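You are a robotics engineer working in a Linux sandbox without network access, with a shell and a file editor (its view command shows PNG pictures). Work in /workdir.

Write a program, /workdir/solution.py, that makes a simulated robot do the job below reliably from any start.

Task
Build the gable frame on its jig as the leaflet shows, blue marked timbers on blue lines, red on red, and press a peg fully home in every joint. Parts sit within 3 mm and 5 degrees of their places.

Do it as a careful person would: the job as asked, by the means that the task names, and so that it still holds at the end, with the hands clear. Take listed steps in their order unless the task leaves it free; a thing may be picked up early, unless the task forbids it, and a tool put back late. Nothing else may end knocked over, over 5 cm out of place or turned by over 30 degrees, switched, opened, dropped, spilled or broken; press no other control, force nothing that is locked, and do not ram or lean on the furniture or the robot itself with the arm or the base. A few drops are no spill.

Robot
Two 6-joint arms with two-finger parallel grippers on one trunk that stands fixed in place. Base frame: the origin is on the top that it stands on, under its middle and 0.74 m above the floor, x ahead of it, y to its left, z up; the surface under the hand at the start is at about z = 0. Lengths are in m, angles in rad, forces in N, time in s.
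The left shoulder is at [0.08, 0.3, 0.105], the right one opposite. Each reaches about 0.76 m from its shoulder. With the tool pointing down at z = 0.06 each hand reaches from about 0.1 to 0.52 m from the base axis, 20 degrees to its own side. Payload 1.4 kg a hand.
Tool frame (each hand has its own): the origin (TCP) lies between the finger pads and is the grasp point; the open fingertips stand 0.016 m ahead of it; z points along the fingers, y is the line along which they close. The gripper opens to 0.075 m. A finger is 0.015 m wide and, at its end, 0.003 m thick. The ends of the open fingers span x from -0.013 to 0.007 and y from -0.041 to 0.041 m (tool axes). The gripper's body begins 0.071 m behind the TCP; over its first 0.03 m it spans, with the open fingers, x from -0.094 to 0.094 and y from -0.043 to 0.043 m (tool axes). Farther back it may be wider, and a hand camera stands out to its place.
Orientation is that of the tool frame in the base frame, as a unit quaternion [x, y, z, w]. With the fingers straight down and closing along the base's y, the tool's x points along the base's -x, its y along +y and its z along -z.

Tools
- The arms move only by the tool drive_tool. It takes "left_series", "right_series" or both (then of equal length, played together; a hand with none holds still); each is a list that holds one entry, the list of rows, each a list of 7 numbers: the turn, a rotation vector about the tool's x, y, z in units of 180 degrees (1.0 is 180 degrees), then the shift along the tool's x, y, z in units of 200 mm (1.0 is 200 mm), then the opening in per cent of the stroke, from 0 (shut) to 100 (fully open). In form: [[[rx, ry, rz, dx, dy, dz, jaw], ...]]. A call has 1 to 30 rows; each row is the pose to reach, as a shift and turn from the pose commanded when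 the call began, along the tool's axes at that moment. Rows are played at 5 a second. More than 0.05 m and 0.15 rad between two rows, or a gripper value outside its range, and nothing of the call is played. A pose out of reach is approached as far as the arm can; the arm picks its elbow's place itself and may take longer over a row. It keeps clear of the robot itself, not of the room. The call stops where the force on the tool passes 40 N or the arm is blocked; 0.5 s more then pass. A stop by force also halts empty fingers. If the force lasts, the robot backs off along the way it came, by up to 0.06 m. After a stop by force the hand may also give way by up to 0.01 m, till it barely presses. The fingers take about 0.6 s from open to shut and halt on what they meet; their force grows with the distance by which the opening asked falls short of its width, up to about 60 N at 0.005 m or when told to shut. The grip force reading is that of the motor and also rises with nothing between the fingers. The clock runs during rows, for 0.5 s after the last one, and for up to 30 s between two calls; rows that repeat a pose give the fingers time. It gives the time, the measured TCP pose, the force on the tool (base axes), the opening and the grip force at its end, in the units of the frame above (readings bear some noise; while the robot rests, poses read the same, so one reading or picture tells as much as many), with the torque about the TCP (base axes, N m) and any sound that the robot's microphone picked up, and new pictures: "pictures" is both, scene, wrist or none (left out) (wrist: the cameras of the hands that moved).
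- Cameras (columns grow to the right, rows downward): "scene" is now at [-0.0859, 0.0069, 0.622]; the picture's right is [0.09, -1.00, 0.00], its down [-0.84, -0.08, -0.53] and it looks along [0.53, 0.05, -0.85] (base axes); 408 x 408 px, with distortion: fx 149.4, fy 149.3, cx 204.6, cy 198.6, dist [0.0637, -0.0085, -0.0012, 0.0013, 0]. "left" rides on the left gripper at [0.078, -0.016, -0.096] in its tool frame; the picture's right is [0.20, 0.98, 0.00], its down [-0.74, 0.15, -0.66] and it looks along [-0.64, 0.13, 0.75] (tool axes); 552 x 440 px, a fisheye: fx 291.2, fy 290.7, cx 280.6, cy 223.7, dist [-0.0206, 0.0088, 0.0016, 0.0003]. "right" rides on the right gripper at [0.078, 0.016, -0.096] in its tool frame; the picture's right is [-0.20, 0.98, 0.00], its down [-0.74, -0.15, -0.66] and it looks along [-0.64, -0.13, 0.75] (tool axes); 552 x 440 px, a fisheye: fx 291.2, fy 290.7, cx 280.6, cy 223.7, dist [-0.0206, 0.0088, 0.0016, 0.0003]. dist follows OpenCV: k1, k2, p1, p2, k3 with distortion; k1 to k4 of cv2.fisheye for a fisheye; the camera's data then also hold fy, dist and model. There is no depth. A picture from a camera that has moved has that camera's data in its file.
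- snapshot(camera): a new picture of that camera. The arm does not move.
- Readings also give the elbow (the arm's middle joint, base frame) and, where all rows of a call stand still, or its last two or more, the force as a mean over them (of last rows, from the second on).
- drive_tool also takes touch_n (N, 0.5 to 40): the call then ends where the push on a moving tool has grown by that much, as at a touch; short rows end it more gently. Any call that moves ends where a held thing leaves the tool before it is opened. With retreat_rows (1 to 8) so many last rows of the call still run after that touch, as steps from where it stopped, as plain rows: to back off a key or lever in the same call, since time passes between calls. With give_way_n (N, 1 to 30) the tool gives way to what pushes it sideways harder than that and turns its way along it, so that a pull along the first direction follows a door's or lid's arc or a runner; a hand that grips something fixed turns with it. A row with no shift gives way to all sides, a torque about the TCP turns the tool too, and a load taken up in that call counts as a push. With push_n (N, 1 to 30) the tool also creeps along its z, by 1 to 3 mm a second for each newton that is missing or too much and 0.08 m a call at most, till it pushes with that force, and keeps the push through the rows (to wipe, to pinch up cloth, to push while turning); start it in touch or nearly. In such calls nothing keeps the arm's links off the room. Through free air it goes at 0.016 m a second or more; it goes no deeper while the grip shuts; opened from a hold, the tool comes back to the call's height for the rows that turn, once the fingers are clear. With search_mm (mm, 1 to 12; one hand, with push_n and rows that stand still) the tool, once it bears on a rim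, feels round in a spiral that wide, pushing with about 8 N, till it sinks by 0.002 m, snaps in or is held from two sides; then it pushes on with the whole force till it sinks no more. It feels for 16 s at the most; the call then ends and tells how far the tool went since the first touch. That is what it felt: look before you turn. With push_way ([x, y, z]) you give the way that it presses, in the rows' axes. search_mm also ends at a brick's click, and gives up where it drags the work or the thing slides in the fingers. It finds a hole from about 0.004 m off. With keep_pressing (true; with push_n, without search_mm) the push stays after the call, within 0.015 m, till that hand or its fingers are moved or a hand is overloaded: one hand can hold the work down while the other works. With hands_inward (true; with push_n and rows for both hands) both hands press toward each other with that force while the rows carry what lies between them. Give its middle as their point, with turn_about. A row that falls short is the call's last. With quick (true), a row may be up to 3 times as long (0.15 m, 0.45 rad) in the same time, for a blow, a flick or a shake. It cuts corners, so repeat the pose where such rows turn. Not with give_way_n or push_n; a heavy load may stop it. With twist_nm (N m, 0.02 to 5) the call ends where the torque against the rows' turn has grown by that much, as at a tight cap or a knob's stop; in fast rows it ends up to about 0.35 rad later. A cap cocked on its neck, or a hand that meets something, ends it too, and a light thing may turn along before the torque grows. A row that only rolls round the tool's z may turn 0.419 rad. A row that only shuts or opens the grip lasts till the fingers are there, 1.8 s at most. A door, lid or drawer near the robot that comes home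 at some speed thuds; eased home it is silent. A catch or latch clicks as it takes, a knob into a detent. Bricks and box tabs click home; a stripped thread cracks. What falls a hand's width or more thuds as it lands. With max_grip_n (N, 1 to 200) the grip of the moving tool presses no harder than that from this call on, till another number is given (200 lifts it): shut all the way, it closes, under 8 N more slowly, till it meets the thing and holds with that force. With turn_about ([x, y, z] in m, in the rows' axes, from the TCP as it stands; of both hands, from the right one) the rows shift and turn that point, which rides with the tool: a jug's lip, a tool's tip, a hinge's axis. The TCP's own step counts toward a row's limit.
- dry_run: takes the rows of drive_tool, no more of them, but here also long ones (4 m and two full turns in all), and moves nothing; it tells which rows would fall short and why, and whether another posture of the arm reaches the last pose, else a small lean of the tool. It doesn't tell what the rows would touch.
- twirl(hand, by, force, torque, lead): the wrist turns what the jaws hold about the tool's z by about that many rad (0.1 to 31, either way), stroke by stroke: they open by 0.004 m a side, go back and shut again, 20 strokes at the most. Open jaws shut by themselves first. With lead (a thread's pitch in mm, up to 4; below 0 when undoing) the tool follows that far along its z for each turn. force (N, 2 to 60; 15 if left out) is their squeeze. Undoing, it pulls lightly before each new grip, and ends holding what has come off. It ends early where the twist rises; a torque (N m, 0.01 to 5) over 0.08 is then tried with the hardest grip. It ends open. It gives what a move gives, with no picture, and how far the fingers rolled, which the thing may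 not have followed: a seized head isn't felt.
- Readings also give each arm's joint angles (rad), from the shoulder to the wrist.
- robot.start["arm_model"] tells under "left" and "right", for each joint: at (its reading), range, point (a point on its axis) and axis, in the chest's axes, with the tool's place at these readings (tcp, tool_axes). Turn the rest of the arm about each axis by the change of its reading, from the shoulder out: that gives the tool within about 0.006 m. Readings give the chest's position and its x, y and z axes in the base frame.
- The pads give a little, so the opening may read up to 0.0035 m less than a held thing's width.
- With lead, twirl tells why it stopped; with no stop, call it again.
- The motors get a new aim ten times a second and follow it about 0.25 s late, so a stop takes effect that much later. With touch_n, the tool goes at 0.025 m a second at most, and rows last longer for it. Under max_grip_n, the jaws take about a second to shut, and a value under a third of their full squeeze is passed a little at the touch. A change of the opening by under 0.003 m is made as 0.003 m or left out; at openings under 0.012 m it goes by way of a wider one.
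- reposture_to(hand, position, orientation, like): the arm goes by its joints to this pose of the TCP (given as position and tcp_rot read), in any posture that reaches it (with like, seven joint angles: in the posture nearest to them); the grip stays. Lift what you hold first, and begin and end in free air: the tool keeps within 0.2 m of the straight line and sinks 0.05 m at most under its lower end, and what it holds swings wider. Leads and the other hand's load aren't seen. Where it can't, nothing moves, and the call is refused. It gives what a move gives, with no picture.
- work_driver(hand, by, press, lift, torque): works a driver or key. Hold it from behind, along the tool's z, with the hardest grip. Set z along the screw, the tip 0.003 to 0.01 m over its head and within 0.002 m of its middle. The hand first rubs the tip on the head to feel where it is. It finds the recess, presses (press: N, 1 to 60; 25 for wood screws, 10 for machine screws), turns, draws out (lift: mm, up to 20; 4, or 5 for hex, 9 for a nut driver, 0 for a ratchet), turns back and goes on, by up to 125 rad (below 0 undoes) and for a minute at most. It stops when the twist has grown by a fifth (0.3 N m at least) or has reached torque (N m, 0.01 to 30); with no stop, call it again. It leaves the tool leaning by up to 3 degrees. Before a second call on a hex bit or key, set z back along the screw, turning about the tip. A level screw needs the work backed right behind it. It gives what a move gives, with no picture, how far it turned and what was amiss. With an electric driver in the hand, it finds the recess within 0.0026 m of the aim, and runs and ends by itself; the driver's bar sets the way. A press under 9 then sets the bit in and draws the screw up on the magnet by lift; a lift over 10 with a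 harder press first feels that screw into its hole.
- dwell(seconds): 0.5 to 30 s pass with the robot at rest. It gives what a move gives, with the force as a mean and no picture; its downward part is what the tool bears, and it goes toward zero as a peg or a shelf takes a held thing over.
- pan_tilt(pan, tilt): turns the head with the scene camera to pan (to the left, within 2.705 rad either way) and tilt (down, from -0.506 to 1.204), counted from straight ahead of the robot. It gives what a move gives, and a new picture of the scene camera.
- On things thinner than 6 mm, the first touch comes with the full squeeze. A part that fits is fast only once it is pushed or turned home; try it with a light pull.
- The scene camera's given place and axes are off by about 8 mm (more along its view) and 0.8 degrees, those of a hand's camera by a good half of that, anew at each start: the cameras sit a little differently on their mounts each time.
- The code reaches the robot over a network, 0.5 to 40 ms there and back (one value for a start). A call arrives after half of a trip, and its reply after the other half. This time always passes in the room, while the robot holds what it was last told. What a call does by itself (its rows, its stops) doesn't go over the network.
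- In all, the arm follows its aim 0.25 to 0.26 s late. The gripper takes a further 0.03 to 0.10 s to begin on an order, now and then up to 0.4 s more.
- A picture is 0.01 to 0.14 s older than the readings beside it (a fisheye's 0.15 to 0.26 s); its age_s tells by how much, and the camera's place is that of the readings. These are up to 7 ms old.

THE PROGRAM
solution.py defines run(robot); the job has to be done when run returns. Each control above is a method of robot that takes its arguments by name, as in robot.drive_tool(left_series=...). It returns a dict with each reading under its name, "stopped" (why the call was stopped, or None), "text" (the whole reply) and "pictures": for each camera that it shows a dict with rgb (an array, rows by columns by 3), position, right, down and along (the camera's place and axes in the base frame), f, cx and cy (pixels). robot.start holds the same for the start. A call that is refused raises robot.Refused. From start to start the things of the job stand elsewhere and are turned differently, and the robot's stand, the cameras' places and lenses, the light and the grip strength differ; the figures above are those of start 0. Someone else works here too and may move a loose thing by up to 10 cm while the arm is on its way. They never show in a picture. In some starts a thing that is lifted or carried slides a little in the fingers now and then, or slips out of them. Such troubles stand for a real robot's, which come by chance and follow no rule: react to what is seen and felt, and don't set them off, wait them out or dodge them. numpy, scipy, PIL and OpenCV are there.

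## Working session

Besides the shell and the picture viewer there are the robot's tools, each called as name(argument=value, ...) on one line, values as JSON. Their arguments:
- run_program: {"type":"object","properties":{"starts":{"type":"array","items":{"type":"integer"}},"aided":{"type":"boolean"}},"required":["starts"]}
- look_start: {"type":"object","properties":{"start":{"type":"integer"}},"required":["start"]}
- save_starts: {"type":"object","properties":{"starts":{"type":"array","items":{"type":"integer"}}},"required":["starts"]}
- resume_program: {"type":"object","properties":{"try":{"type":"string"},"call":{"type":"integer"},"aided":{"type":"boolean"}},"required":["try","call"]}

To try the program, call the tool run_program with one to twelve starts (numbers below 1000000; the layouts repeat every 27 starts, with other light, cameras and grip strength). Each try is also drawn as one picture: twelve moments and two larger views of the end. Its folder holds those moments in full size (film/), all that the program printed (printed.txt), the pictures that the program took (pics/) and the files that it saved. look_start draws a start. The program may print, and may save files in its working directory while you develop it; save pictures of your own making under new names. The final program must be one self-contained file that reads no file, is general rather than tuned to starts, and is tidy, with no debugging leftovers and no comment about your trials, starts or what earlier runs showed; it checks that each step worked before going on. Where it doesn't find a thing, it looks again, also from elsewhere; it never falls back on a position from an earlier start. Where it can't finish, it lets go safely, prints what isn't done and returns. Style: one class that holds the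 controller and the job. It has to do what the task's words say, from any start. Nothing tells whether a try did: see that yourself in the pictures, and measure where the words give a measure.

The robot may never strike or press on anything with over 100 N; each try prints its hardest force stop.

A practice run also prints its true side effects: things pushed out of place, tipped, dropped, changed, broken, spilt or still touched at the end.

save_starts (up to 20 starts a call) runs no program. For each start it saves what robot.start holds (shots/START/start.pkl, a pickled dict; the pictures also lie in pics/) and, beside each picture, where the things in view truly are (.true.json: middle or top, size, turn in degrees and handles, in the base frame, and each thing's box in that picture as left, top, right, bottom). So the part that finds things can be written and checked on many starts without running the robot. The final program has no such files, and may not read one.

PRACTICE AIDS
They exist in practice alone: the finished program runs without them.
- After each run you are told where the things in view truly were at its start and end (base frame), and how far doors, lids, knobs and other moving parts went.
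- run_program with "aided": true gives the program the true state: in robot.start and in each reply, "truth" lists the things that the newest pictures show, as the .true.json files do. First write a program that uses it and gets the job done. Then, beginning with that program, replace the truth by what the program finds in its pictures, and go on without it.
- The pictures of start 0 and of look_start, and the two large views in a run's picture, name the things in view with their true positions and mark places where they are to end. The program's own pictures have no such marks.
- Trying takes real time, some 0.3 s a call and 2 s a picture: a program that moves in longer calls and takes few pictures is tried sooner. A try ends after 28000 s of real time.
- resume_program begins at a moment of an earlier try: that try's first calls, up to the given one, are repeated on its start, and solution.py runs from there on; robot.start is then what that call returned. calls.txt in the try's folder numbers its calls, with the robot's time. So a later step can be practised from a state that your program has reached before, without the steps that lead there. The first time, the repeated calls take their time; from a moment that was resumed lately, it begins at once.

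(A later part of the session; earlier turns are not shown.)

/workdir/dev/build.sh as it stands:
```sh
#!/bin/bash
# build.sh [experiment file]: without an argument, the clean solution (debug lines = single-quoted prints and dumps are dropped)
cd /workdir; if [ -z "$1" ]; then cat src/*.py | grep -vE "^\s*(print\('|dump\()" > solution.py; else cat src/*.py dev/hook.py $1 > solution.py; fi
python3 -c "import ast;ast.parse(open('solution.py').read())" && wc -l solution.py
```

View /workdir/runs/047_start61/film.png

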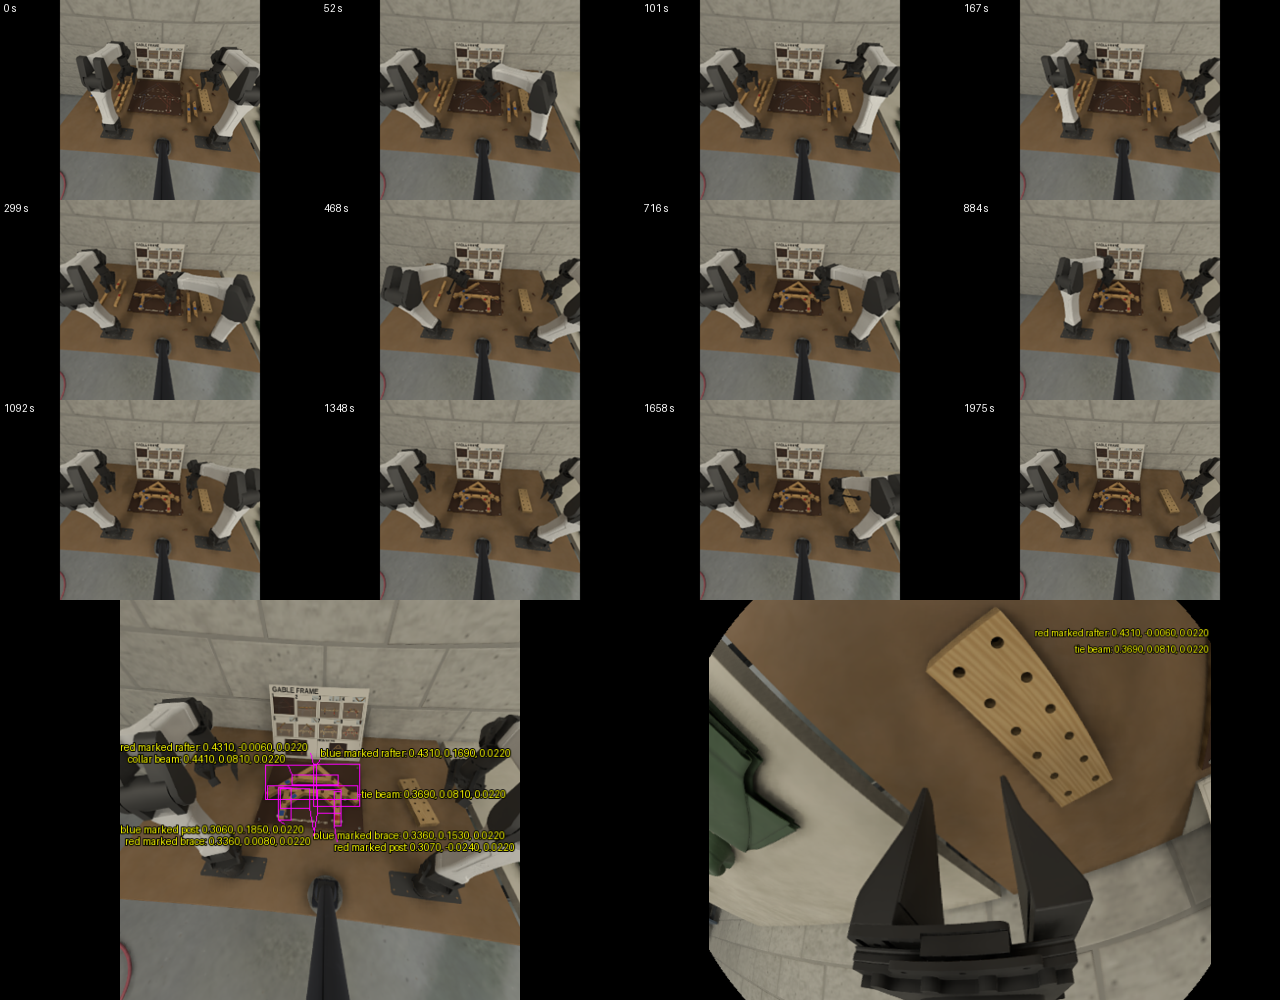

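```bash
cd /workdir; dev/build.sh; cp solution.py tmp/clean_v1.py; awk 'length>120' solution.py | wc -l; grep -nE "print\(|dump|truth|open\(|pickle|TODO|start[0-9]" solution.py; python3 -m pyflakes solution.py 2>&1 | head; cat src/d_control.py src/e_motion.py | grep -vE "^\s*(print\('|dump\()"
```

```text
2291 solution.py
0
2258:            print(f"Stopped: {trouble}.")
2287:        print("Not done: " + "; ".join(undone) + "." if undone else "The frame is built and every peg is home.")
python3.13: No module named pyflakes


# -------------------------------------------------------------------------------- controller

DRAG = np.array([4, 12, 11, 7, 7, 6]) * MM  # how far each joint trails its aim (rad)
BACKLASH = 2 * MM  # how far a link trails its motor (rad)
JOINT_NOISE = 1.5 * MM  # what the calibration leaves unexplained in a joint (rad)
# Prior spread of an arm's calibration: joint offsets, sag per N m, camera mount, and the arm's stand.
ARM_PRIOR = np.r_[0.02, 0.02, 0.02, 0.05, 0.03, 0.05, np.full(6, 0.003),
                  np.repeat([0.006, 0.003], 3), 0.008, 0.012, 0.005, 0.005, 0.003, 0.002]
JIG_PRIOR = np.array([0.025, 0.02, 0.05])
# Where the tool stands for the calibration: x, y toward the arm's own side and z over the jig, roll and lean.
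CALIBRATION_POSES = [(0.0, 0.04, 0.15, 0.0, 0.0), (0.02, 0.12, 0.08, 0.8, 0.25), (-0.04, 0.08, 0.1, 1.7, 0.0),
                     (-0.06, -0.08, 0.08, 0.7, -0.3), (0.02, -0.1, 0.1, -0.3, 0.0), (0.11, 0.03, 0.07, -0.9, 0.2),
                     (0.02, 0.08, 0.12, -1.7, -0.2), (-0.06, 0.13, 0.07, -0.8, 0.0)]
APPROACH = 0.05  # how high over a thing the straight way down to it begins
TIMBER_OPENING, SEAT_OPENING = 0.034, 0.027  # of the fingers, to pick a timber and to leave it in its seat
TIPPING = 1.12  # how far a timber is rolled before it is let fall onto its next face
PEG_ROOM = 0.012  # how much wider than a peg the fingers open to pick it
HEAD_TILTS = (0.26, 0.4, 0.55, 0.7)  # of the tool against a peg that it holds by the head
HANDOVER = np.array([0.55, 0.22, 2.02, 0.98, 0.81, 1.51])  # the right arm's joints as it holds out a peg
HANDOVER_BEND = 1.17  # bent farther than this, its wrist would hang over the frame and come near its singular pose
MEETING = forward("right", HANDOVER) @ shift(7 * MM, 0, 10 * MM) @ spin(Y, -np.pi / 2)  # that peg's pose
# Styles of gripping a lying peg: turn, clearance under the fingers, tilt, lean, skew, and shift aside and across.
PLAIN_GRIPS = grid((0, np.pi), (0.5 * MM, 3 * MM), np.linspace(-0.6, 0.6, 9), (0, -0.2, 0.2), [0], [0], [0]).T
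GRIP_SPREAD = np.array([0, 0, 0.12, 0.08, 0.22, 2.5 * MM, 1.7 * MM])
REACH = 0.68  # how far from its base an arm gets at things on the table
TRAVEL_FLOOR = 0.055  # nothing on the table or the jig reaches this high
WRIST_FLOOR, TIPPING_FLOOR = 0.115, 0.09  # how low the wrist may go as a rule, and to tip a timber over
PLAIN, AWKWARD = 8, 20  # costs of a grip from which odd grips are considered, and pushes too
CLEARLY, FAINTLY = 0.75, 0.55  # scores from which a peg is taken to be there, and to be worth a closer look

# A way to get at a thing, with the tool's pose in the thing's frame. A peg is gripped with a width, and a handy grip
# leads on to a joint; a timber may have a stop on the way to its seat; a push has a way.
Plan = namedtuple("Plan", "cost thing arm tool width handy stop way", defaults=(None, None, 0, False, None, None))


class Trouble(Exception):
    """A step did not go as planned."""


class GableBuilder:
    """Holds the controller of both arms and does the job with it."""

    def __init__(self, robot):
        self.robot = robot
        self.reply = robot.start
        self.rng = np.random.default_rng(0)
        self.timbers = {name: timber_model(name) for name in TIMBERS}
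        self.block, self.pegs, self.failed_grips = block_model(), [], []
        self.lines = jig_lines(list(self.timbers.values()))
        self.arms = [self.new_arm(hand, 3 + len(ARM_PRIOR) * i) for i, hand in enumerate(SIDE)]
        self.left, self.right = self.arms
        self.guess = np.r_[spot_jig(robot.start["pictures"]["scene"]), 0 * ARM_PRIOR, 0 * ARM_PRIOR]
        self.prior = np.diag(np.r_[JIG_PRIOR, ARM_PRIOR, ARM_PRIOR]**2)
        self.calibration, self.calibration_cov = self.guess.copy(), self.prior
        self.sightings, self.stirred = [], None
        self.leaflet, self.leaflet_margin = shift(0.22, -0.01, -BOARD_TOP), 0.025  # its foot in the jig's frame

    def new_arm(self, hand, first):
        tool = self.read_pose(hand)
        q, picture = inverse(hand, tool), self.reply["pictures"][hand]
        return SimpleNamespace(hand=hand, q=q, want=q, aim=q, way=np.zeros(6), synced=False, opening=STROKE,
                               width=STROKE, held=None, grip=None, unknowns=slice(first, first + len(ARM_PRIOR)),
                               lens=picture, mount=inv(tool) @ camera_pose(picture), board_tints=[])

    def read_pose(self, hand):
        pose = shift(*self.reply[hand + "_position"])
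        pose[:3, :3] = Rotation.from_quat(self.reply[hand + "_tcp_rot"]).as_matrix()
        return pose

    # ---- the calibrated model

    @property
    def jig(self):
        return shift(*self.calibration[:2], BOARD_TOP) @ spin(Z, self.calibration[2])

    def bias(self, arm, q):
        """True joint angles less the read ones."""
        offsets, sag, _, _ = np.split(self.calibration[arm.unknowns], 4)
        return offsets + sag * gravity_torque(arm.hand, q)

    def stand(self, arm):
        """How the whole arm stands off its nominal pose."""
        return motion(self.calibration[arm.unknowns][18:], arm_base(arm.hand))

    def joints(self, arm, tool):
        """The joint readings at which the tool truly has this pose."""
        q = inverse(arm.hand, inv(self.stand(arm)) @ tool)
        return q - self.bias(arm, q - self.calibration[arm.unknowns][:6])

    def link_angles(self, arm):
        return arm.q + BACKLASH * np.clip((arm.q - arm.aim) / DRAG, -1, 1)

    def tool(self, arm, q=None):
        """The tool's true pose, now or at these joint readings."""
        q = self.link_angles(arm) if q is None else q
        return self.stand(arm) @ forward(arm.hand, q + self.bias(arm, q))

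    def mount(self, arm):
        """The camera's true pose in the tool frame."""
        return motion(self.calibration[arm.unknowns][12:18], place(arm.mount)) @ arm.mount

    def camera_model(self, arm, q):
        """The camera's pose, its slope against the calibration, and its noise, relative to the jig."""
        tool = self.tool(arm, q)
        camera = tool @ self.mount(arm)
        joints = jacobian(arm.hand, q + self.bias(arm, q), place(camera))
        slope = np.zeros((6, len(self.calibration)))
        stand = np.eye(6)
        stand[3:, :3] = np.cross(np.eye(3), place(camera) - arm_base(arm.hand)).T
        slope[:, arm.unknowns] = np.c_[joints, joints * gravity_torque(arm.hand, q),
                                       np.kron(np.eye(2), tool[:3, :3]), stand]
        slope[3:5, :2] = -np.eye(2)
        slope[:, 2] = -np.r_[0, 0, 1, np.cross([0, 0, 1], place(camera) - place(self.jig))]
        return camera, slope, JOINT_NOISE**2 * joints @ joints.T + spread([5e-4] * 3, [2e-4] * 3)

    def refit(self):
        """Fits the jig's pose and both arms' errors to all sightings of the jig."""
        for _ in range(4):
            information = inv(self.prior)
            pull = information @ (self.guess - self.calibration)
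            for arm, q, seen, cov in self.sightings:
                camera, slope, noise = self.camera_model(arm, q)
                miss, weight = twist_between(camera, self.jig @ seen), inv(cov + noise)
                information += slope.T @ weight @ slope
                pull += slope.T @ weight @ miss
            self.calibration_cov = inv(information)
            self.calibration = self.calibration + self.calibration_cov @ pull

    # ---- seeing

    def make_view(self, arm, picture):
        """A picture with the camera's pose, the doubt in that pose, and the pixels that the gripper leaves free."""
        pose, slope, noise = self.camera_model(arm, self.link_angles(arm))
        view = SimpleNamespace(picture=picture, pose=pose, arm=arm, keys=None,
                               cov=slope @ self.calibration_cov @ slope.T + noise)
        view.free = self.free_pixels(view, self.view_tool(view), arm.width)
        view.oak = oak_map(picture["rgb"], np.percentile(arm.board_tints, 60, 0)) if arm.board_tints else None
        return view

    @staticmethod
    def free_pixels(view, tool, opening):
        rows, columns = np.indices(view.picture["rgb"].shape[:2])
        inside = np.hypot(columns - view.picture["cx"], rows - view.picture["cy"]) < 295
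        return hide(view, np.pad(inside[6:-6, 6:-6], 6).astype(np.uint8),
                    [apply(tool, solid) for solid in gripper_solids(opening)])

    def view_tool(self, view):
        return view.pose @ inv(self.mount(view.arm))

    def sight_jig(self, view):
        """Adds a view of the bare jig to the calibration; tells whether the jig was seen."""
        lines = moved(self.jig, self.lines)
        if len(self.sightings) < 3 or np.trace(view.cov[:3, :3]) > 0.008**2:
            view.pose = inv(search_lines(view, lines, view.cov, self.rng)) @ view.pose
        fit = fit_edges(view, lines, view.free, place(view.pose), spread([0.02] * 3, [0.005] * 3), (6, 4, 2.5, 2.5))
        view.pose = inv(fit.motion) @ view.pose
        if fit.count < 80 or fit.share < 0.6:
            return False
        self.sightings.append((view.arm, self.link_angles(view.arm), inv(self.jig) @ view.pose, fit.cov))
        self.refit()
        bare = apply(self.jig, np.c_[self.rng.uniform(BOARD[0], BOARD[2], (300, 2)), np.zeros(300)])
        bare = bare[visible(view, bare) & (steepness(place(view.pose), bare) > 0.7)]
        view.arm.board_tints += list(tints(sample(blur(np.float32(view.picture["rgb"]), 1), project(view, bare))))
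        return True

    # ---- what is in the way

    def hull(self, arm, opening=None):
        """Points on the gripper, its camera and what it holds, in the tool frame."""
        parts = [solid[::3] for solid in gripper_solids(arm.opening if opening is None else opening)]
        parts += [] if arm.held is None else [solid[::2] for solid in solids(arm.held, arm.grip)]
        return np.vstack(parts + [place(arm.mount) + 0.015 * np.r_[np.eye(3), -np.eye(3)]])

    def under_floor(self, arm, q=None):
        """How far the hull hangs below the height at which it may travel, now or at these joint readings."""
        return TRAVEL_FLOOR - apply(self.tool(arm, q), self.hull(arm))[:, 2].min()

    def room(self, points):
        """Least distance of each set of points from the leaflet and the robot's body."""
        _, across, ahead = np.moveaxis(apply(inv(self.sheet(self.leaflet)), points), -1, 0)
        leaflet = np.maximum.reduce([ahead, np.abs(across) - LEAFLET[2, 1], points[..., 2] - 0.265])
        return np.minimum(leaflet.min(-1) - self.leaflet_margin, body_gap(points))

    def sheet(self, foot):
        """The frame of the leaflet's leaning face."""
        return self.jig @ foot @ spin(Y, -LEAFLET_SLOPE)

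    def relief(self, things):
        """Heights in whole millimetres of the jig, its pins and these things."""
        ring = rim(0, 8)[:, :3] * PIN_RADIUS / HOLE_RADIUS
        prisms = [apply(self.jig, np.c_[BOARD, np.zeros(4)])]
        prisms += [apply(self.jig, ring + (*pin, PIN_HEIGHT)) for pin in PINS]
        prisms += [prism for thing in things if thing.pose is not None for prism in solids(thing, thing.pose)]
        relief = np.zeros((1600, 1000), np.uint8)
        for prism in sorted(prisms, key=lambda points: points[:, 2].max()):
            cv2.fillConvexPoly(relief, cv2.convexHull(cell(prism)), round(prism[:, 2].max() / MM))
        return relief

    @property
    def woodwork(self):
        return [*self.timbers.values(), self.block]

    def things(self, but=None):
        return [thing for thing in self.woodwork + self.pegs if thing is not but]

    def reachable(self, arm, tools, hull, margin=0.05):
        """Whether the arm reaches these tool poses with room round the hull."""
        return (slack(self.joints(arm, tools)) > margin) & (self.room(apply(tools, hull)) > 5 * MM)

    # ---- moving

    def take(self, reply):
        self.reply = reply
        for arm in self.arms:
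            arm.q, arm.width = inverse(arm.hand, self.read_pose(arm.hand)), reply[arm.hand + "_grip_width"]

    def resync(self, arm):
        """Commands the pose that the arm has, so that its commanded pose is known again."""
        q = np.clip(arm.q, LOWER + 0.01, UPPER - 0.01)
        pose = forward(arm.hand, q)
        with contextlib.suppress(self.robot.Refused):  # after a stop, the commanded pose is near enough to it
            self.take(self.robot.reposture_to(hand=arm.hand, position=place(pose).tolist(),
                                              orientation=Rotation.from_matrix(pose[:3, :3]).as_quat().tolist()))
        arm.want, arm.aim, arm.way, arm.synced = q, q, np.zeros(6), True

    def drive(self, arm, aims, hold=0, look=False, **options):
        """Plays joint aims as rows of the tool; with look it gives the view at the end."""
        rows = [arm.aim]
        for aim in np.clip(aims, LOWER + 0.003, UPPER - 0.003):
            step = twist_between(*forward(arm.hand, np.array([rows[-1], aim])))
            count = int(max(norm(step[:3]) / 0.14, norm(step[3:]) / 0.045)) + 1
            rows += list(np.linspace(rows[-1], aim, count + 1)[1:])
        rows = np.array(rows[1:] + rows[-1:] * (hold + look))
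        for first in range(0, len(rows), 30):
            part = rows[first:first + 30]
            steps = inv(forward(arm.hand, arm.aim)) @ forward(arm.hand, part)
            series = np.c_[Rotation.from_matrix(steps[:, :3, :3]).as_rotvec() / np.pi, place(steps) / 0.2,
                           np.full(len(part), 100 * arm.opening / STROKE)]
            pictures = "wrist" if look and first + 30 >= len(rows) else "none"
            self.take(self.robot.drive_tool(**{arm.hand + "_series": [series.tolist()]}, pictures=pictures, **options))
            arm.aim, arm.synced = part[-1], "out of reach" not in self.reply["text"]
            if self.reply["stopped"]:  # a stop resets the commanded poses of both hands
                self.left.synced = self.right.synced = False
            missing = norm(place(forward(arm.hand, arm.q)) - place(forward(arm.hand, arm.want)))
            if self.reply["stopped"] or not arm.synced and missing > 0.012:
                raise Trouble(f"the {arm.hand} arm stopped short ({self.reply['stopped'] or 'out of reach'})")
        return self.make_view(arm, self.reply["pictures"][arm.hand]) if look else None

    def follow(self, arm, path, push=None, **options):
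        """Leads the joints along a path; each aim runs ahead by what friction holds the joint back.

        A push is a point of the tool and the force with which it is to bear down by the end of the path."""
        aims = []
        for row, q in enumerate(path, 1):
            arm.way = np.where(np.abs(q - arm.want) > 2e-4, np.sign(q - arm.want), arm.way)
            arm.want = q
            aims.append(q + DRAG * arm.way)
            if push:
                aims[-1] += strain(arm.hand, q, push[0], [0, 0, -push[1] * min(1.5 * row / len(path), 1)])
        return self.drive(arm, aims, **options)

    def wiggle(self, arm, point, rocking, sideways, down, toward=(0, 0), **options):
        """Bears down on a point of the tool while a sideways force circles, and rocks with the leading side low.

        Rocking maps a level axis to the turn about it; toward shifts the middle of the circles."""
        self.ready(arm)
        rows, tool = np.arange(1, 30), shift(*toward) @ self.tool(arm, arm.q)
        ways = spin(Z, rows * np.pi / 3)[:, :3, 0] * np.sin(rows * np.pi / 29)[:, None]**0.6
        turns = motion(np.c_[np.cross([0, 0, 1], ways) @ rocking, 0 * ways], apply(tool, point[None])[0])
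        aims = self.joints(arm, turns @ tool) + strain(arm.hand, arm.q, point, sideways * ways - (0, 0, down))
        arm.want, arm.way = arm.q, np.zeros(6)
        return self.drive(arm, np.where(np.isnan(aims), arm.q, aims), **options)

    def bear(self, arm, point, force):
        """Bears straight down with a point of the tool."""
        self.ready(arm)
        arm.want, arm.way = arm.q, np.zeros(6)
        self.drive(arm, np.linspace(arm.aim, arm.q + strain(arm.hand, arm.q, point, [0, 0, -force]), 5)[1:], hold=2)

    def ready(self, arm):
        if not arm.synced:
            self.resync(arm)

    def move(self, arm, tool, pace=0.02, **options):
        """Takes the tool to a pose in a straight line, by at most pace a row."""
        self.ready(arm)
        start = self.tool(arm, arm.want)
        twist = twist_between(start, tool)
        shares = eased(max(norm(twist[3:]), norm(twist[:3]) / 3) / pace)
        path = self.joints(arm, motion(shares[:, None] * twist, place(start)) @ start)
        if slack(path).min() < -0.03:
            raise Trouble(f"the {arm.hand} arm does not reach there")
        return self.follow(arm, path, **options)

    def steer(self, arm, view, tool, **options):
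        """Takes the tool to a pose from where the view shows it."""
        return self.correct(arm, tool @ inv(self.view_tool(view)) @ self.tool(arm), **options)

    def descend(self, arm, view, tool, pace):
        """Steers the tool down to a pose, and once more if the readings show it at another height."""
        goal = tool @ inv(self.view_tool(view)) @ self.tool(arm)
        self.correct(arm, goal, pace=pace)
        if abs(self.tool(arm)[2, 3] - goal[2, 3]) > 3 * MM:
            self.correct(arm, goal, pace=pace)

    def correct(self, arm, tool, **options):
        """Takes the tool to a pose from where the readings put it; a joint that goes on its way keeps its lag."""
        self.ready(arm)
        q, goal = self.link_angles(arm), self.joints(arm, tool)
        arm.want = np.where((goal - q) * arm.way < -MM, q, arm.want)
        if slack(goal) < -0.03:
            raise Trouble(f"the {arm.hand} arm does not reach there")
        return self.move(arm, self.tool(arm, goal + arm.want - q), **options)

    def ease(self, arm, **options):
        """Lets the arm rest where it is, without pushing on anything."""
        self.ready(arm)
        start, arm.want, arm.way = arm.aim, arm.q, np.zeros(6)
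        return self.drive(arm, np.linspace(start, arm.q, 4)[1:], **options)

    def rise(self, arm, height, **options):
        """Lifts the tool as straight up as the joints' limits allow."""
        self.ready(arm)
        path = [arm.want]
        for step in np.diff(eased(height / 0.015), prepend=0) * height:
            q = path[-1]
            slope = jacobian(arm.hand, q, place(forward(arm.hand, q))) * np.repeat([0.1, 1], 3)[:, None]
            stiffness = 1e-5 + 1e-6 / np.maximum(np.minimum(q - LOWER, UPPER - q) - 0.01, 1e-3)**3
            path.append(q + np.linalg.solve(slope.T @ slope + np.diag(stiffness), slope[5] * step))
        return self.follow(arm, path[1:], **options)

    def route(self, arm, goal, hull):
        """A path of the joints that keeps the hull clear: the flattest arc that will do, or else some detour."""
        arcs = sorted(itertools.product((0, 0.06, 0.15, 0.3, 0.5), (0, 0.15, 0.4), (0, -1, 1)),
                      key=lambda arc: arc[0] + arc[1] + 0.2 * abs(arc[2]))
        arcs = [([0, -back - fold, 1.4 * fold, 0.6 * back, 0, 0], late) for back, fold, late in arcs]
        bows = self.rng.normal(size=(400, 6)) * np.linspace(0.15, 0.5, 400)[:, None]
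        detours = zip(bows, itertools.cycle((0, -1, 1)))
        shares, routes = np.linspace(0, 1, 61)[:, None], []
        for ways, allowed in ((arcs, 0.012), (detours, 0.018)):
            for bow, late in ways:
                line = arm.want + (shares + late * (shares**2 - shares) * [-1, 0, 0, 0, 1, 1]) * (goal - arm.want)
                path = line + np.sin(np.pi * shares)**0.7 * bow
                path = np.clip(path, np.minimum(LOWER + 0.03, line), np.maximum(UPPER - 0.03, line))
                points = apply(self.tool(arm, path), hull)
                gaps = np.c_[points[..., 2].min(1) - TRAVEL_FLOOR, self.room(points) - 0.02]
                routes.append(((np.minimum(gaps[[0, -1]].min(0), 0) - gaps).max(), path))
                if routes[-1][0] < MM:
                    break
            shortfall, path = min(routes, key=lambda route: route[0])
            if shortfall < allowed:
                return path
        raise Trouble(f"the {arm.hand} arm finds no free way")

    def travel(self, arm, tool, look=False):
        """Takes the tool to a pose by the joints, in an arc over everything on the table.

        The view is taken in a call of its own, since the arm may be late at the end of a long way."""
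        self.ready(arm)
        hull, goal = self.hull(arm), self.joints(arm, tool)
        if slack(goal) < 0:
            raise Trouble(f"the {arm.hand} arm does not reach there")
        if self.under_floor(arm, arm.want) > 0.01:
            self.rise(arm, self.under_floor(arm, arm.want))
        path = self.route(arm, goal, hull)
        tools = self.tool(arm, path)
        steps = twist_between(tools[:-1], tools[1:])
        sizes = [norm(steps[:, :3]) / 0.125, norm(steps[:, 3:]) / 0.04, np.abs(np.diff(path, axis=0)).max(1) / 0.15]
        rows = np.r_[0, np.cumsum(np.max(sizes, 0) + 1e-6)]
        marks = eased(rows[-1]) * rows[-1]
        self.follow(arm, np.transpose([np.interp(marks, rows, angles) for angles in path.T]))
        return self.look(arm) if look else None

    def look(self, arm):
        self.ready(arm)
        return self.drive(arm, [arm.aim], look=True)

    def set_opening(self, arm, opening, **options):
        self.ready(arm)
        arm.opening = float(np.clip(opening, 0, STROKE))
        return self.drive(arm, [arm.aim], hold=3, **options)

    def park(self, arm):
        """Takes an arm out of the other one's way."""
        spot = arm_base(arm.hand) + (0.27, 0.09 * SIDE[arm.hand], 0.02)
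        if norm(place(self.tool(arm)) - spot) > 0.03:
            self.travel(arm, upright(arm.hand, spot, 0.15))

    def other(self, arm):
        return self.right if arm is self.left else self.left

    # ---- calibration

    def calibrate(self, arm):
        """Looks at the jig's lines from varied postures until the arm's errors are known."""
        self.park(self.other(arm))
        side, seen = SIDE[arm.hand], 0
        for x, y, z, roll, lean in CALIBRATION_POSES + CALIBRATION_POSES[::-1]:
            spot = apply(self.jig, np.array([[x, side * y - 0.04 * (side < 0), z]]))[0]
            tools = upright(arm.hand, spot, np.arange(0, 1, 0.1), side * roll, side * lean)
            tools = tools[self.reachable(arm, tools, self.hull(arm), 0.1)]
            if len(tools):
                seen += self.sight_jig(self.travel(arm, tools[0], look=True))
            if seen == len(CALIBRATION_POSES):
                return
        if seen < 4:
            raise Trouble(f"the {arm.hand} camera does not find the jig")
```

```bash
cd /workdir; cat src/g_grasp.py src/h_timbers.py | grep -vE "^\s*(print\('|dump\()"
```

```text
    # ---- choosing grips

    def widened(self, but):
        """The relief of all other things, widened by one millimetre after another."""
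        reliefs = [self.relief(self.things(but))]
        for step in range(7):
            reliefs.append(cv2.dilate(reliefs[-1], cv2.getStructuringElement(1 - step % 2, (3, 3))))
        return reliefs

    def costs(self, arm, tools, openings, reliefs, floor=WRIST_FLOOR):
        """How awkward each tool pose is, for the joints and for the room round the fingers; endless if it cannot be."""
        if len(tools) > 1 and tools.size > 50000:
            halves = np.array_split(tools, 2)
            return np.concatenate([self.costs(arm, half, openings, reliefs, floor) for half in halves])
        q, hull = self.joints(arm, tools), np.vstack([finger_points(openings), place(arm.mount) + (0.02, 0, 0.01)])
        free = np.minimum(slack(q), slack(self.joints(arm, shift(z=APPROACH) @ tools)))
        able = (free > 0.03) & (place(tools @ inv(FLANGE))[..., 2] > floor)
        points, costs = apply(tools[able], hull), np.full(free.shape, np.inf)
        column, row = np.moveaxis(cell(points), -1, 0)
        margin = sum((relief[row, column] * MM < points[..., 2] + MM).all(-1) for relief in reliefs) - 1.0
        margin = np.minimum(margin, (self.room(points) + 8 * MM) / MM)
        costs[able] = np.where(margin >= 0, 16 / np.maximum(margin, 0.8)**2 + 0.15 / free[able], np.inf)
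        able &= (costs < np.inf) & (body_gap(tools[..., None, :3, 3]) < 0.17)
        costs[able] += (np.maximum(0.035 - body_gap(apply(forward(arm.hand, q[able]), hull)), 0) / (5 * MM))**2
        for failed in self.failed_grips:
            alike = norm(tools[..., :3, :3] - failed[:3, :3]).max(-1) < 0.35
            costs += 6 * alike * (norm(place(tools) - place(failed)) < 0.02)
        return costs

    def pushers(self, ground, middle):
        """Poses of the shut fingers for pushing a thing from the origin along x, their costs, and their run-ups."""
        turn, tilt, lean, aside, gap, high = self.rng.triangular(-1, 0, 1, (6, 1200))
        turn, aside, gap = 1.6 * turn, 0.012 * aside, 0.03 * np.abs(gap)
        tools = (spin(Z, turn + np.pi * (np.arange(len(turn)) + 0.5)) @ DOWN @ spin(X, lean) @ spin(Y, tilt)
                 @ shift(MM, 0, -FINGERTIP))
        lowest = apply(tools, np.vstack(gripper_solids(0)[1:]))[..., 2].min(1)
        z = ground + MM + 2 * np.abs(high) * max(middle - ground - 4 * MM, 0)
        costs = 6 * np.sin(turn)**2 + 4 * tilt**2 + 8 * lean**2 + (aside / (6 * MM))**2 + 60 * gap
        return shift(-0.012 - gap, aside, z - lowest) @ tools, costs, gap

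    def or_push(self, plan, reliefs, grip_cost):
        """The plan for a grip or, if that is awkward, for a push to a pose whose grip_cost is lower."""
        if plan.cost < AWKWARD:
            return plan
        thing, plans, core = plan.thing, [plan], keel(plan.thing)
        body, middle, with_thing = np.vstack(solids(thing, thing.pose)), core.mean(0), self.widened(None)
        tools, styles, gaps = self.pushers(height(reliefs[0], core).min(), middle[2])
        frame = cv2.dilate(self.relief([other for other in self.things() if other.seated]), np.ones((7, 7), np.uint8))
        wary = [np.maximum(relief, frame * (frame * MM > BOARD_TOP + PIN_HEIGHT + MM)) for relief in reliefs]
        if thing.name == "peg":
            courses = grid(heading(self.jig) + np.arange(16) * np.pi / 8, [0.042]).T
        else:
            courses = grid(heading(thing.pose) + np.arange(4) * np.pi / 2, (0.04, 0.07, 0.11)).T
        for (angle, length), arm in itertools.product(courses, self.arms):
            way = length * spin(Z, angle)[:3, 0]
            swept = core + np.multiply.outer(np.linspace(0.2, 1, 9), way)[:, None]
            radii = norm([middle, middle + way] - arm_base(arm.hand))
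            barred = (height(reliefs[0], swept) > swept[..., 2] + MM).any() or self.room(body + way) < -5 * MM
            if barred or radii[0] > REACH:
                continue
            starts = shift(*middle[:2]) @ spin(Z, angle) @ shift(((body - middle) @ unit(way)).min()) @ tools
            runs = np.outer(length + 0.006 + gaps, unit(way))
            costs = styles + np.maximum(self.costs(arm, starts, [0], with_thing),
                                        self.costs(arm, shift(*runs.T) @ starts, [0], wary))
            few = np.argsort(costs)[:20]
            strokes = shift(*np.multiply.outer(runs[few].T, np.linspace(0, 1, 18))) @ starts[few, None]
            costs = np.maximum(costs[few], styles[few] + self.costs(arm, strokes, [0], wary).max(1))
            cost = 6 + costs.min() + min(grip_cost(shift(*way) @ thing.pose), AWKWARD) + 30 * length
            cost += 60 * np.diff(np.abs(radii - 0.35))[0]
            best = few[costs.argmin()]
            plans.append(Plan(cost, thing, arm, inv(thing.pose) @ starts[best], way=runs[best]))
        return min(plans, key=lambda plan: plan.cost)

    def feasible(self, plan):
        if np.isinf(plan.cost):
            self.lose(plan.thing, place(plan.thing.pose))
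            raise Trouble(f"no grip suits the {plan.thing.name}")
        return plan

    def free_spots(self, thing, reliefs, lying=np.eye(4)):
        """Poses within reach of both arms at which the thing would lie on level ground, clear of all else."""
        x, y, turn = grid(np.arange(-0.24, 0.16, 0.03), np.arange(-0.43, 0.35, 0.035), np.arange(16) * np.pi / 8)
        poses, body = self.jig @ shift(x, y) @ spin(Z, turn), np.vstack(solids(thing, lying))
        poses = level(poses, self.ground(place(poses)) - body[:, 2].min())
        points = apply(poses, body)
        clear = height(reliefs[-1], points).max(-1) < points[..., 2].min(-1) + MM
        borne = height(reliefs[0], points).min(-1) > points[..., 2].min(-1) - MM
        if thing.name == "peg":
            clear &= np.min([self.seat_gap(timber, points) for timber in self.timbers.values()], 0) > 0.02
        return poses[clear & borne & (self.room(points) > 0.015)] @ lying

    def seat_gap(self, timber, points):
        """How far each set of points stays from a timber's seat."""
        return outside(timber.outline, apply(inv(self.jig @ timber.seat), points)).min(-1)

    # ---- gripping and letting go

    def reach_for(self, arm, tool, up=(0, 0, 1)):
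        """Takes the open hand to a view from over a grip, which counts as failed until it has held something."""
        self.park(self.other(arm))
        self.failed_grips.append(tool)
        arm.opening = 0.06
        return self.travel(arm, shift(*np.multiply(up, APPROACH)) @ tool, look=True)

    def push(self, plan):
        """Pushes a thing along with the shut fingers."""
        arm, tool = plan.arm, plan.thing.pose @ plan.tool
        self.reach_for(arm, tool)
        self.lose(plan.thing, place(plan.thing.pose) + 0.7 * plan.way)
        self.descend(arm, self.set_opening(arm, 0, look=True), tool, 0.006)
        self.move(arm, shift(*plan.way) @ self.tool(arm, arm.want), pace=0.006)
        self.move(arm, shift(*(0, 0, APPROACH) - 0.015 * unit(plan.way)) @ self.tool(arm, arm.want), pace=0.01)

    def shut(self, arm, width):
        """Closes the fingers; tells whether they hold something of this width."""
        with contextlib.suppress(Trouble):
            self.set_opening(arm, 0)
        return max(width - 5 * MM, 4 * MM) < arm.width < max(width, 2 * HEAD_RADIUS) + 3 * MM

    def grasp(self, arm, thing, grip, width):
        """Closes the fingers on a thing that is to sit in them as the grip says."""
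        if not self.shut(arm, width):
            self.let_go(arm, max(width, arm.width) + 12 * MM)
            raise Trouble(f"the fingers missed the {thing.name}")
        self.lose(thing, place(self.tool(arm)))
        arm.held, arm.grip, self.stirred = thing, grip, None
        self.failed_grips.pop()

    def lift(self, arm, **options):
        return self.move(arm, shift(z=APPROACH) @ self.tool(arm, arm.want), pace=0.01, **options)

    def let_go(self, arm, opening, **options):
        """Opens the fingers and lifts them straight off."""
        self.ease(arm)
        self.set_opening(arm, opening)
        arm.held = None
        return self.lift(arm, **options)

    @staticmethod
    def check_hold(arm):
        if arm.width < 3 * MM:
            raise Trouble(f"the {arm.held.name} slipped out")

    def measure_grip(self, view, doubt):
        """Measures how the held timber sits in the fingers; doubt is how far it may have slid (m)."""
        arm, tool, fits = view.arm, self.view_tool(view), []
        self.check_hold(arm)
        cov = spread([0.006, 12 * doubt, 0.006], [doubt, 0.7 * MM, doubt], tool)
        tilt, along, deep = grid((0, -0.12, 0.12), (0, -7, 7, -14, 14), (0, 5, -5))
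        for start in shift(along * MM, 0, deep * MM) @ spin(Y, tilt):
            fits.append(fit_thing(view, arm.held, tool @ start @ arm.grip, cov, place(tool)))
            if fits[0].share > 0.76:
                break
        fit = max(fits, key=lambda fit: fit.evidence)
        if fit.share < 0.5:
            raise Trouble(f"the {arm.held.name} is not to be seen in the fingers")
        arm.grip = inv(tool) @ fit.pose
        return view

    def lay_down(self, arm, pose):
        """Lays the held thing down at a pose."""
        thing = arm.held
        thing.joint = None
        self.park(self.other(arm))
        view = self.travel(arm, shift(z=APPROACH) @ pose @ inv(arm.grip), look=True)
        self.check_hold(arm)
        if thing.name != "peg":
            with contextlib.suppress(Trouble):
                self.measure_grip(view, 2 * MM)
        self.steer(arm, view, shift(z=-MM) @ pose @ inv(arm.grip), pace=0.008)
        self.let_go(arm, arm.width + 12 * MM)
        thing.pose = pose
        if thing.name == "peg":
            self.pegs.append(thing)

    def set_aside(self, arm):
        """Lays the held thing down at the nearest free spot that its grip allows."""
        thing, reliefs = arm.held, self.widened(arm.held)
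        leans = spin(Y, np.pi / 2 + np.array([0, 0.5, 1.0])) if thing.name == "peg" else [np.eye(4)]
        for drop, lying in itertools.product((0, 5 * MM, 12 * MM), leans):
            poses = self.free_spots(thing, reliefs, lying)
            costs = self.costs(arm, shift(z=drop) @ poses @ inv(arm.grip), [arm.width + 12 * MM], reliefs)
            if costs.min(initial=np.inf) < np.inf:
                return self.lay_down(arm, poses[(costs + 10 * norm(place(poses) - place(self.tool(arm)))).argmin()])
        self.move(arm, shift(z=self.under_floor(arm) - 0.018) @ self.tool(arm))
        self.lose(thing, place(self.tool(arm)))
        self.let_go(arm, arm.width + 12 * MM)

    def recover(self):
        """Brings both hands back to being empty and clear of the table."""
        for arm in self.arms:
            self.set_opening(arm, arm.opening)
            if arm.held is not None and arm.width < 3 * MM:
                self.lose(arm.held, place(self.tool(arm)))
                arm.held = None
            if arm.held is not None and arm.held.name == "peg" and arm.held.joint:
                if (self.tool(arm) @ arm.grip)[2, 3] < self.home(arm.held.joint)[2, 3] + SHANK - 4 * MM:
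                    self.leave_peg(arm)  # pulling at it would lift its timber
            if self.under_floor(arm) > 0:
                self.rise(arm, self.under_floor(arm))
        for arm in self.arms:
            if arm.held is not None:
                self.set_aside(arm)

    def persist(self, step, *arguments, tries=20):
        """Does a step of the job, and again after clearing up what went wrong."""
        for attempt in range(tries):
            try:
                if attempt:
                    self.recover()
                return step(*arguments)
            except (Trouble, self.robot.Refused) as trouble:
                reason = trouble
        raise Trouble(reason)

    # ---- timbers

    @staticmethod
    def timber_grips(timber, deepest=15):
        """Tool poses in a timber's frame, by direction and tilt and then by place along it, and their costs."""
        reach = min(timber.length / 2 - 0.015, 0.066)
        turn, tilt, along = grid((0, np.pi), np.linspace(-0.6, 0.6, 9), np.linspace(-reach, reach, 19))
        deepest = 9 if "brace" in timber.name else deepest  # a brace leaves little room for the inner finger
        depth = np.minimum(15 - 7 * np.abs(np.sin(tilt)), deepest) * MM
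        tools = shift(along, 0, -depth) @ spin(Z, turn) @ DOWN @ spin(Y, -tilt) @ shift(MM, 0, -FINGERTIP)
        ahead = apply(inv(tools), timber.holes)[..., 0]
        notched = np.maximum(0.028 - np.abs(timber.holes[:, 0] - along[:, None]).min(1), 0)
        costs = (along / 0.045)**2 + (tilt / 0.5)**2 + 2 * (tilt > 0.5) + (notched / 0.01)**2
        costs += 0.5 * (np.abs(ahead - 0.045).min(1) > 0.03)  # no hole would be close to the camera
        return tools.reshape(18, -1, 4, 4), costs.reshape(18, -1)

    def hole(self, name, mate):
        """The middle of the hole at which a timber meets another."""
        timber = self.timbers[name]
        return apply(timber.pose, timber.holes)[timber.mates.index(mate)]

    def seat_pose(self, timber):
        """Where a timber belongs: in line with the tie beam, and with its holes over those of the seated timbers."""
        tie = self.timbers["tie beam"]
        pose = tie.pose @ inv(tie.seat) @ timber.seat if tie.seated else self.jig @ timber.seat
        mates = [name for name in timber.mates if self.timbers[name].seated]
        if mates:
            own = timber.holes[[timber.mates.index(name) for name in mates]]
            goals = np.array([self.hole(name, timber.name) for name in mates])
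            if len(mates) > 1:
                span = (goals[1] - goals[0]) * np.sign(own[1, 0] - own[0, 0])
                pose = spin(Z, np.arctan2(span[1], span[0]))
            pose = shift(*(goals - apply(pose, own)).mean(0)) @ pose
        return level(pose, BOARD_TOP + HEIGHT)

    def plan_timber(self, timber):
        """The best way to get at a timber, with a stop to lay it down at if the grip does not suit its seat."""
        def pick_costs(arm, pose):
            return np.array([self.costs(arm, pose @ poses, openings, reliefs) + costs + 60 * lean**2
                             for lean, poses in zip(leans, leaned)])

        def grip_cost(pose):
            return min((self.costs(arm, pose @ tools, openings, reliefs) + costs).min() for arm in self.arms)

        reliefs, (tools, costs) = self.widened(timber), self.timber_grips(timber)
        openings, leans = (2 * HALF, TIMBER_OPENING), np.array([0, -0.12, 0.12, -0.25, 0.25, -0.38, 0.38])
        rolls = shift(z=np.abs(leans) * 0.012 - HEIGHT / 2) @ spin(X, leans) @ shift(z=HEIGHT / 2)
        leaned = rolls[:, None, None] @ tools
        picks, seats, plans = {}, {}, []
        for arm in self.arms:
            picks[arm.hand] = pick_costs(arm, timber.pose)
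            seats[arm.hand] = self.costs(arm, self.seat_pose(timber) @ tools, [2 * HALF], reliefs)
            total = picks[arm.hand] + seats[arm.hand]
            plans.append(Plan(total.min(), timber, arm, leaned.reshape(-1, 4, 4)[total.argmin()]))
        if min(plan.cost for plan in plans) > PLAIN:
            stops, rows = self.free_spots(timber, reliefs), np.arange(len(tools))
            onward = np.full(len(stops), np.inf)
            for arm in self.arms:
                best = (seats[arm.hand] + costs).argmin(1)
                total = self.costs(arm, stops[:, None] @ tools[rows, best], openings, reliefs)
                onward = np.minimum(onward, (total + (seats[arm.hand] + costs)[rows, best]).min(1))
            order = np.argsort(onward)[:150]
            for arm in self.arms:
                lean, best = np.divmod(picks[arm.hand].swapaxes(0, 1).reshape(len(rows), -1).argmin(1), tools.shape[1])
                total = self.costs(arm, stops[order, None] @ tools[rows, best], openings, reliefs)
                total += onward[order, None] + picks[arm.hand][lean, rows, best] + 3
                stop, row = np.unravel_index(total.argmin(), total.shape)
                plans.append(Plan(total.min(), timber, arm, leaned[lean[row], row, best[row]], stop=stops[order[stop]]))
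        plan = min(plans, key=lambda plan: plan.cost)
        if grip_cost(timber.pose) > PLAIN:
            plan = self.or_push(plan, reliefs, grip_cost)
        return self.feasible(plan)

    def pick_timber(self, arm, timber, tool):
        """Takes up a timber with the tool at this pose in the timber's frame."""
        planned, up = timber.pose, unit(np.cross(tool[:3, 1], np.cross([0, 0, 1], tool[:3, 1])))
        view = self.reach_for(arm, planned @ tool, planned[:3, :3] @ up)
        self.review(view)
        arm.opening = TIMBER_OPENING
        for lift in (0.022, 0):
            if timber.pose is not None:
                fit = fit_thing(view, timber, timber.pose, flat_spread(0.02, 2 * MM))
                timber.pose = fit.pose
                if fit.share < 0.55:
                    self.lose(timber, place(planned))
            if timber.pose is None or norm(apply(timber.pose - planned, timber.holes)).max() > 6 * MM:
                raise Trouble(f"the {timber.name} has moved")
            if lift:
                view = self.steer(arm, view, timber.pose @ shift(*up * lift) @ tool, pace=0.008, look=True)
        self.descend(arm, view, timber.pose @ tool, 0.008)
        grip = inv(tool) @ motion([np.arctan(tool[2, 1] / tool[1, 1]), 0, 0, 0, 0, 0], [0, 0, -HEIGHT / 2])
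        self.grasp(arm, timber, shift(y=-(grip @ [0, 0, -HEIGHT / 2, 1])[1]) @ grip, 2 * HALF)
        self.lift(arm)

    def turn_over(self, timber):
        """Lays a timber whose top face is not up down flat or, if it lies flat, tips it onto its next face."""
        reliefs, (tools, costs), plans = self.widened(timber), self.timber_grips(timber, 9), []
        pose = timber.pose @ spin(Z, np.pi * (timber.pose[:3, 0] @ timber.rolled_about < 0))
        ground = height(reliefs[0], apply(pose, around(timber.outline * (0.9, 0.5), 0, 24)))
        flat = np.ptp(ground) < MM
        if flat:
            pose = level(pose, ground.max() + HEIGHT + MM)
        stops, rows = self.free_spots(timber, reliefs, spin(X, TIPPING * flat)), np.arange(len(tools))
        for arm in self.arms:
            picks = self.costs(arm, pose @ tools, (2 * HALF, TIMBER_OPENING + 6 * MM), reliefs) + costs + costs[:, ::-1]
            grips = tools[rows, picks.argmin(1)]
            tipped = shift(z=3 * MM) @ stops[:, None] @ grips
            total = self.costs(arm, tipped, [SEAT_OPENING], reliefs, TIPPING_FLOOR) + picks.min(1)
            for stop, row in np.argwhere(total == total.min(initial=1000))[:1]:
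                plans.append((total[stop, row], arm, grips[row], stops[stop]))
        if not plans:
            self.lose(timber, place(pose))
            raise Trouble(f"no grip suits the {timber.name}")
        arm, tool, stop = min(plans, key=lambda plan: plan[0])[1:]
        view = self.reach_for(arm, pose @ tool)
        arm.opening = TIMBER_OPENING + 6 * MM
        self.descend(arm, view, pose @ tool, 0.008)
        self.grasp(arm, timber, inv(tool), 2 * HALF - MM)
        self.lift(arm)
        view = self.travel(arm, shift(z=APPROACH) @ stop @ tool, look=True)
        self.check_hold(arm)
        self.steer(arm, view, shift(z=-4 * MM) @ stop @ tool, pace=0.008)
        self.set_opening(arm, SEAT_OPENING)
        arm.held, timber.last_seen, timber.rolled_about = None, place(stop), stop[:3, 0]
        self.move(arm, self.tool(arm, arm.want) @ shift(z=-0.03), pace=0.005)

    def seat_error(self, view, doubt=MM):
        """Adds to the view how far the held timber's holes are from their seat, sideways and in height."""
        timber = view.arm.held
        self.localise(self.measure_grip(view, doubt))
        miss = apply(self.view_tool(view) @ view.arm.grip, timber.holes) - apply(self.seat_pose(timber), timber.holes)
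        view.off, view.high = norm(miss[:, :2]).max(), miss[:, 2].max()
        return view

    def hover(self, view, lift, tolerance, tries=1, **options):
        """Steers the held timber to a height over its seat, and again while it is too far off."""
        arm = view.arm
        for _ in range(tries):
            goal = shift(z=lift) @ self.seat_pose(arm.held) @ inv(arm.grip)
            view = self.seat_error(self.steer(arm, view, goal, pace=0.005, look=True, **options))
            if view.off < tolerance:
                break
        return view

    def seat_timber(self, arm):
        """Steers the held timber over its seat, works it into the notches and trues it up."""
        timber = arm.held
        view = self.travel(arm, shift(z=APPROACH) @ self.seat_pose(timber) @ inv(arm.grip), look=True)
        self.seat_error(view, 3 * MM)
        if np.isinf(self.costs(arm, self.seat_pose(timber) @ inv(arm.grip)[None], [2 * HALF], self.widened(timber))[0]):
            raise Trouble(f"the {timber.name} has slid in the fingers")
        joints = timber.holes[[self.timbers[name].seated for name in timber.mates]]
        joints = joints if len(joints) else timber.holes
        axes = self.seat_pose(timber)[:3, :3]
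        rocking = axes @ np.diag([0.06, min(0.04, 4 * MM / (np.ptp(timber.holes[:, 0]) + MM)), 0]) @ axes.T
        for attempt in range(10):
            point = apply(arm.grip, joints).mean(0)
            if view.high > 0.013:
                view = self.hover(view, 0.025, 2 * MM, 3)
            if view.high > 0.006:
                view = self.hover(self.hover(view, 0.014, 1.4 * MM, 3), 0, 0, push=(point, 1))
            if MM < view.high < 0.006:
                view = self.hover(view, 0, 0, push=(point, 3 + attempt))
            if 2 * MM < view.high < 0.013:
                view = self.seat_error(self.wiggle(arm, point, rocking, 2.5 + 0.5 * min(attempt, 4), 4, look=True))
            if view.high < 2 * MM:
                break
        else:
            raise Trouble(f"the {timber.name} does not go into its seat")
        if view.off > 0.7 * MM:
            self.ease(arm)
            view = self.hover(view, 1.5 * MM, 0.7 * MM, 6)
        if view.high > 3 * MM:
            view = self.hover(view, 0, 0)
        pose = self.view_tool(view) @ arm.grip
        view = self.let_go(arm, SEAT_OPENING, look=True)
        timber.pose, timber.seated = level(pose, BOARD_TOP + HEIGHT), True
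        self.localise(view)

    def fit_timber(self, timber):
        """Brings one timber from wherever it lies into its seat."""
        for _ in range(10):
            if timber.seated:
                return
            self.look_round()
            strays = [peg for peg in self.pegs if self.seat_gap(timber, spine(peg.pose)) < HEAD_RADIUS + MM]
            if strays:
                self.relocate(self.improve(self.plan_peg(strays[0], self.widened(strays[0]))))
                continue
            if timber.pose is None and not self.find(timber):
                self.turn_over(timber)
                continue
            plan = self.plan_timber(timber)
            if plan.way is not None:
                self.push(plan)
                continue
            self.pick_timber(plan.arm, timber, plan.tool)
            if plan.stop is None:
                self.seat_timber(plan.arm)
            else:
                self.lay_down(plan.arm, plan.stop)
        raise Trouble(f"the {timber.name} does not get to its seat")
```

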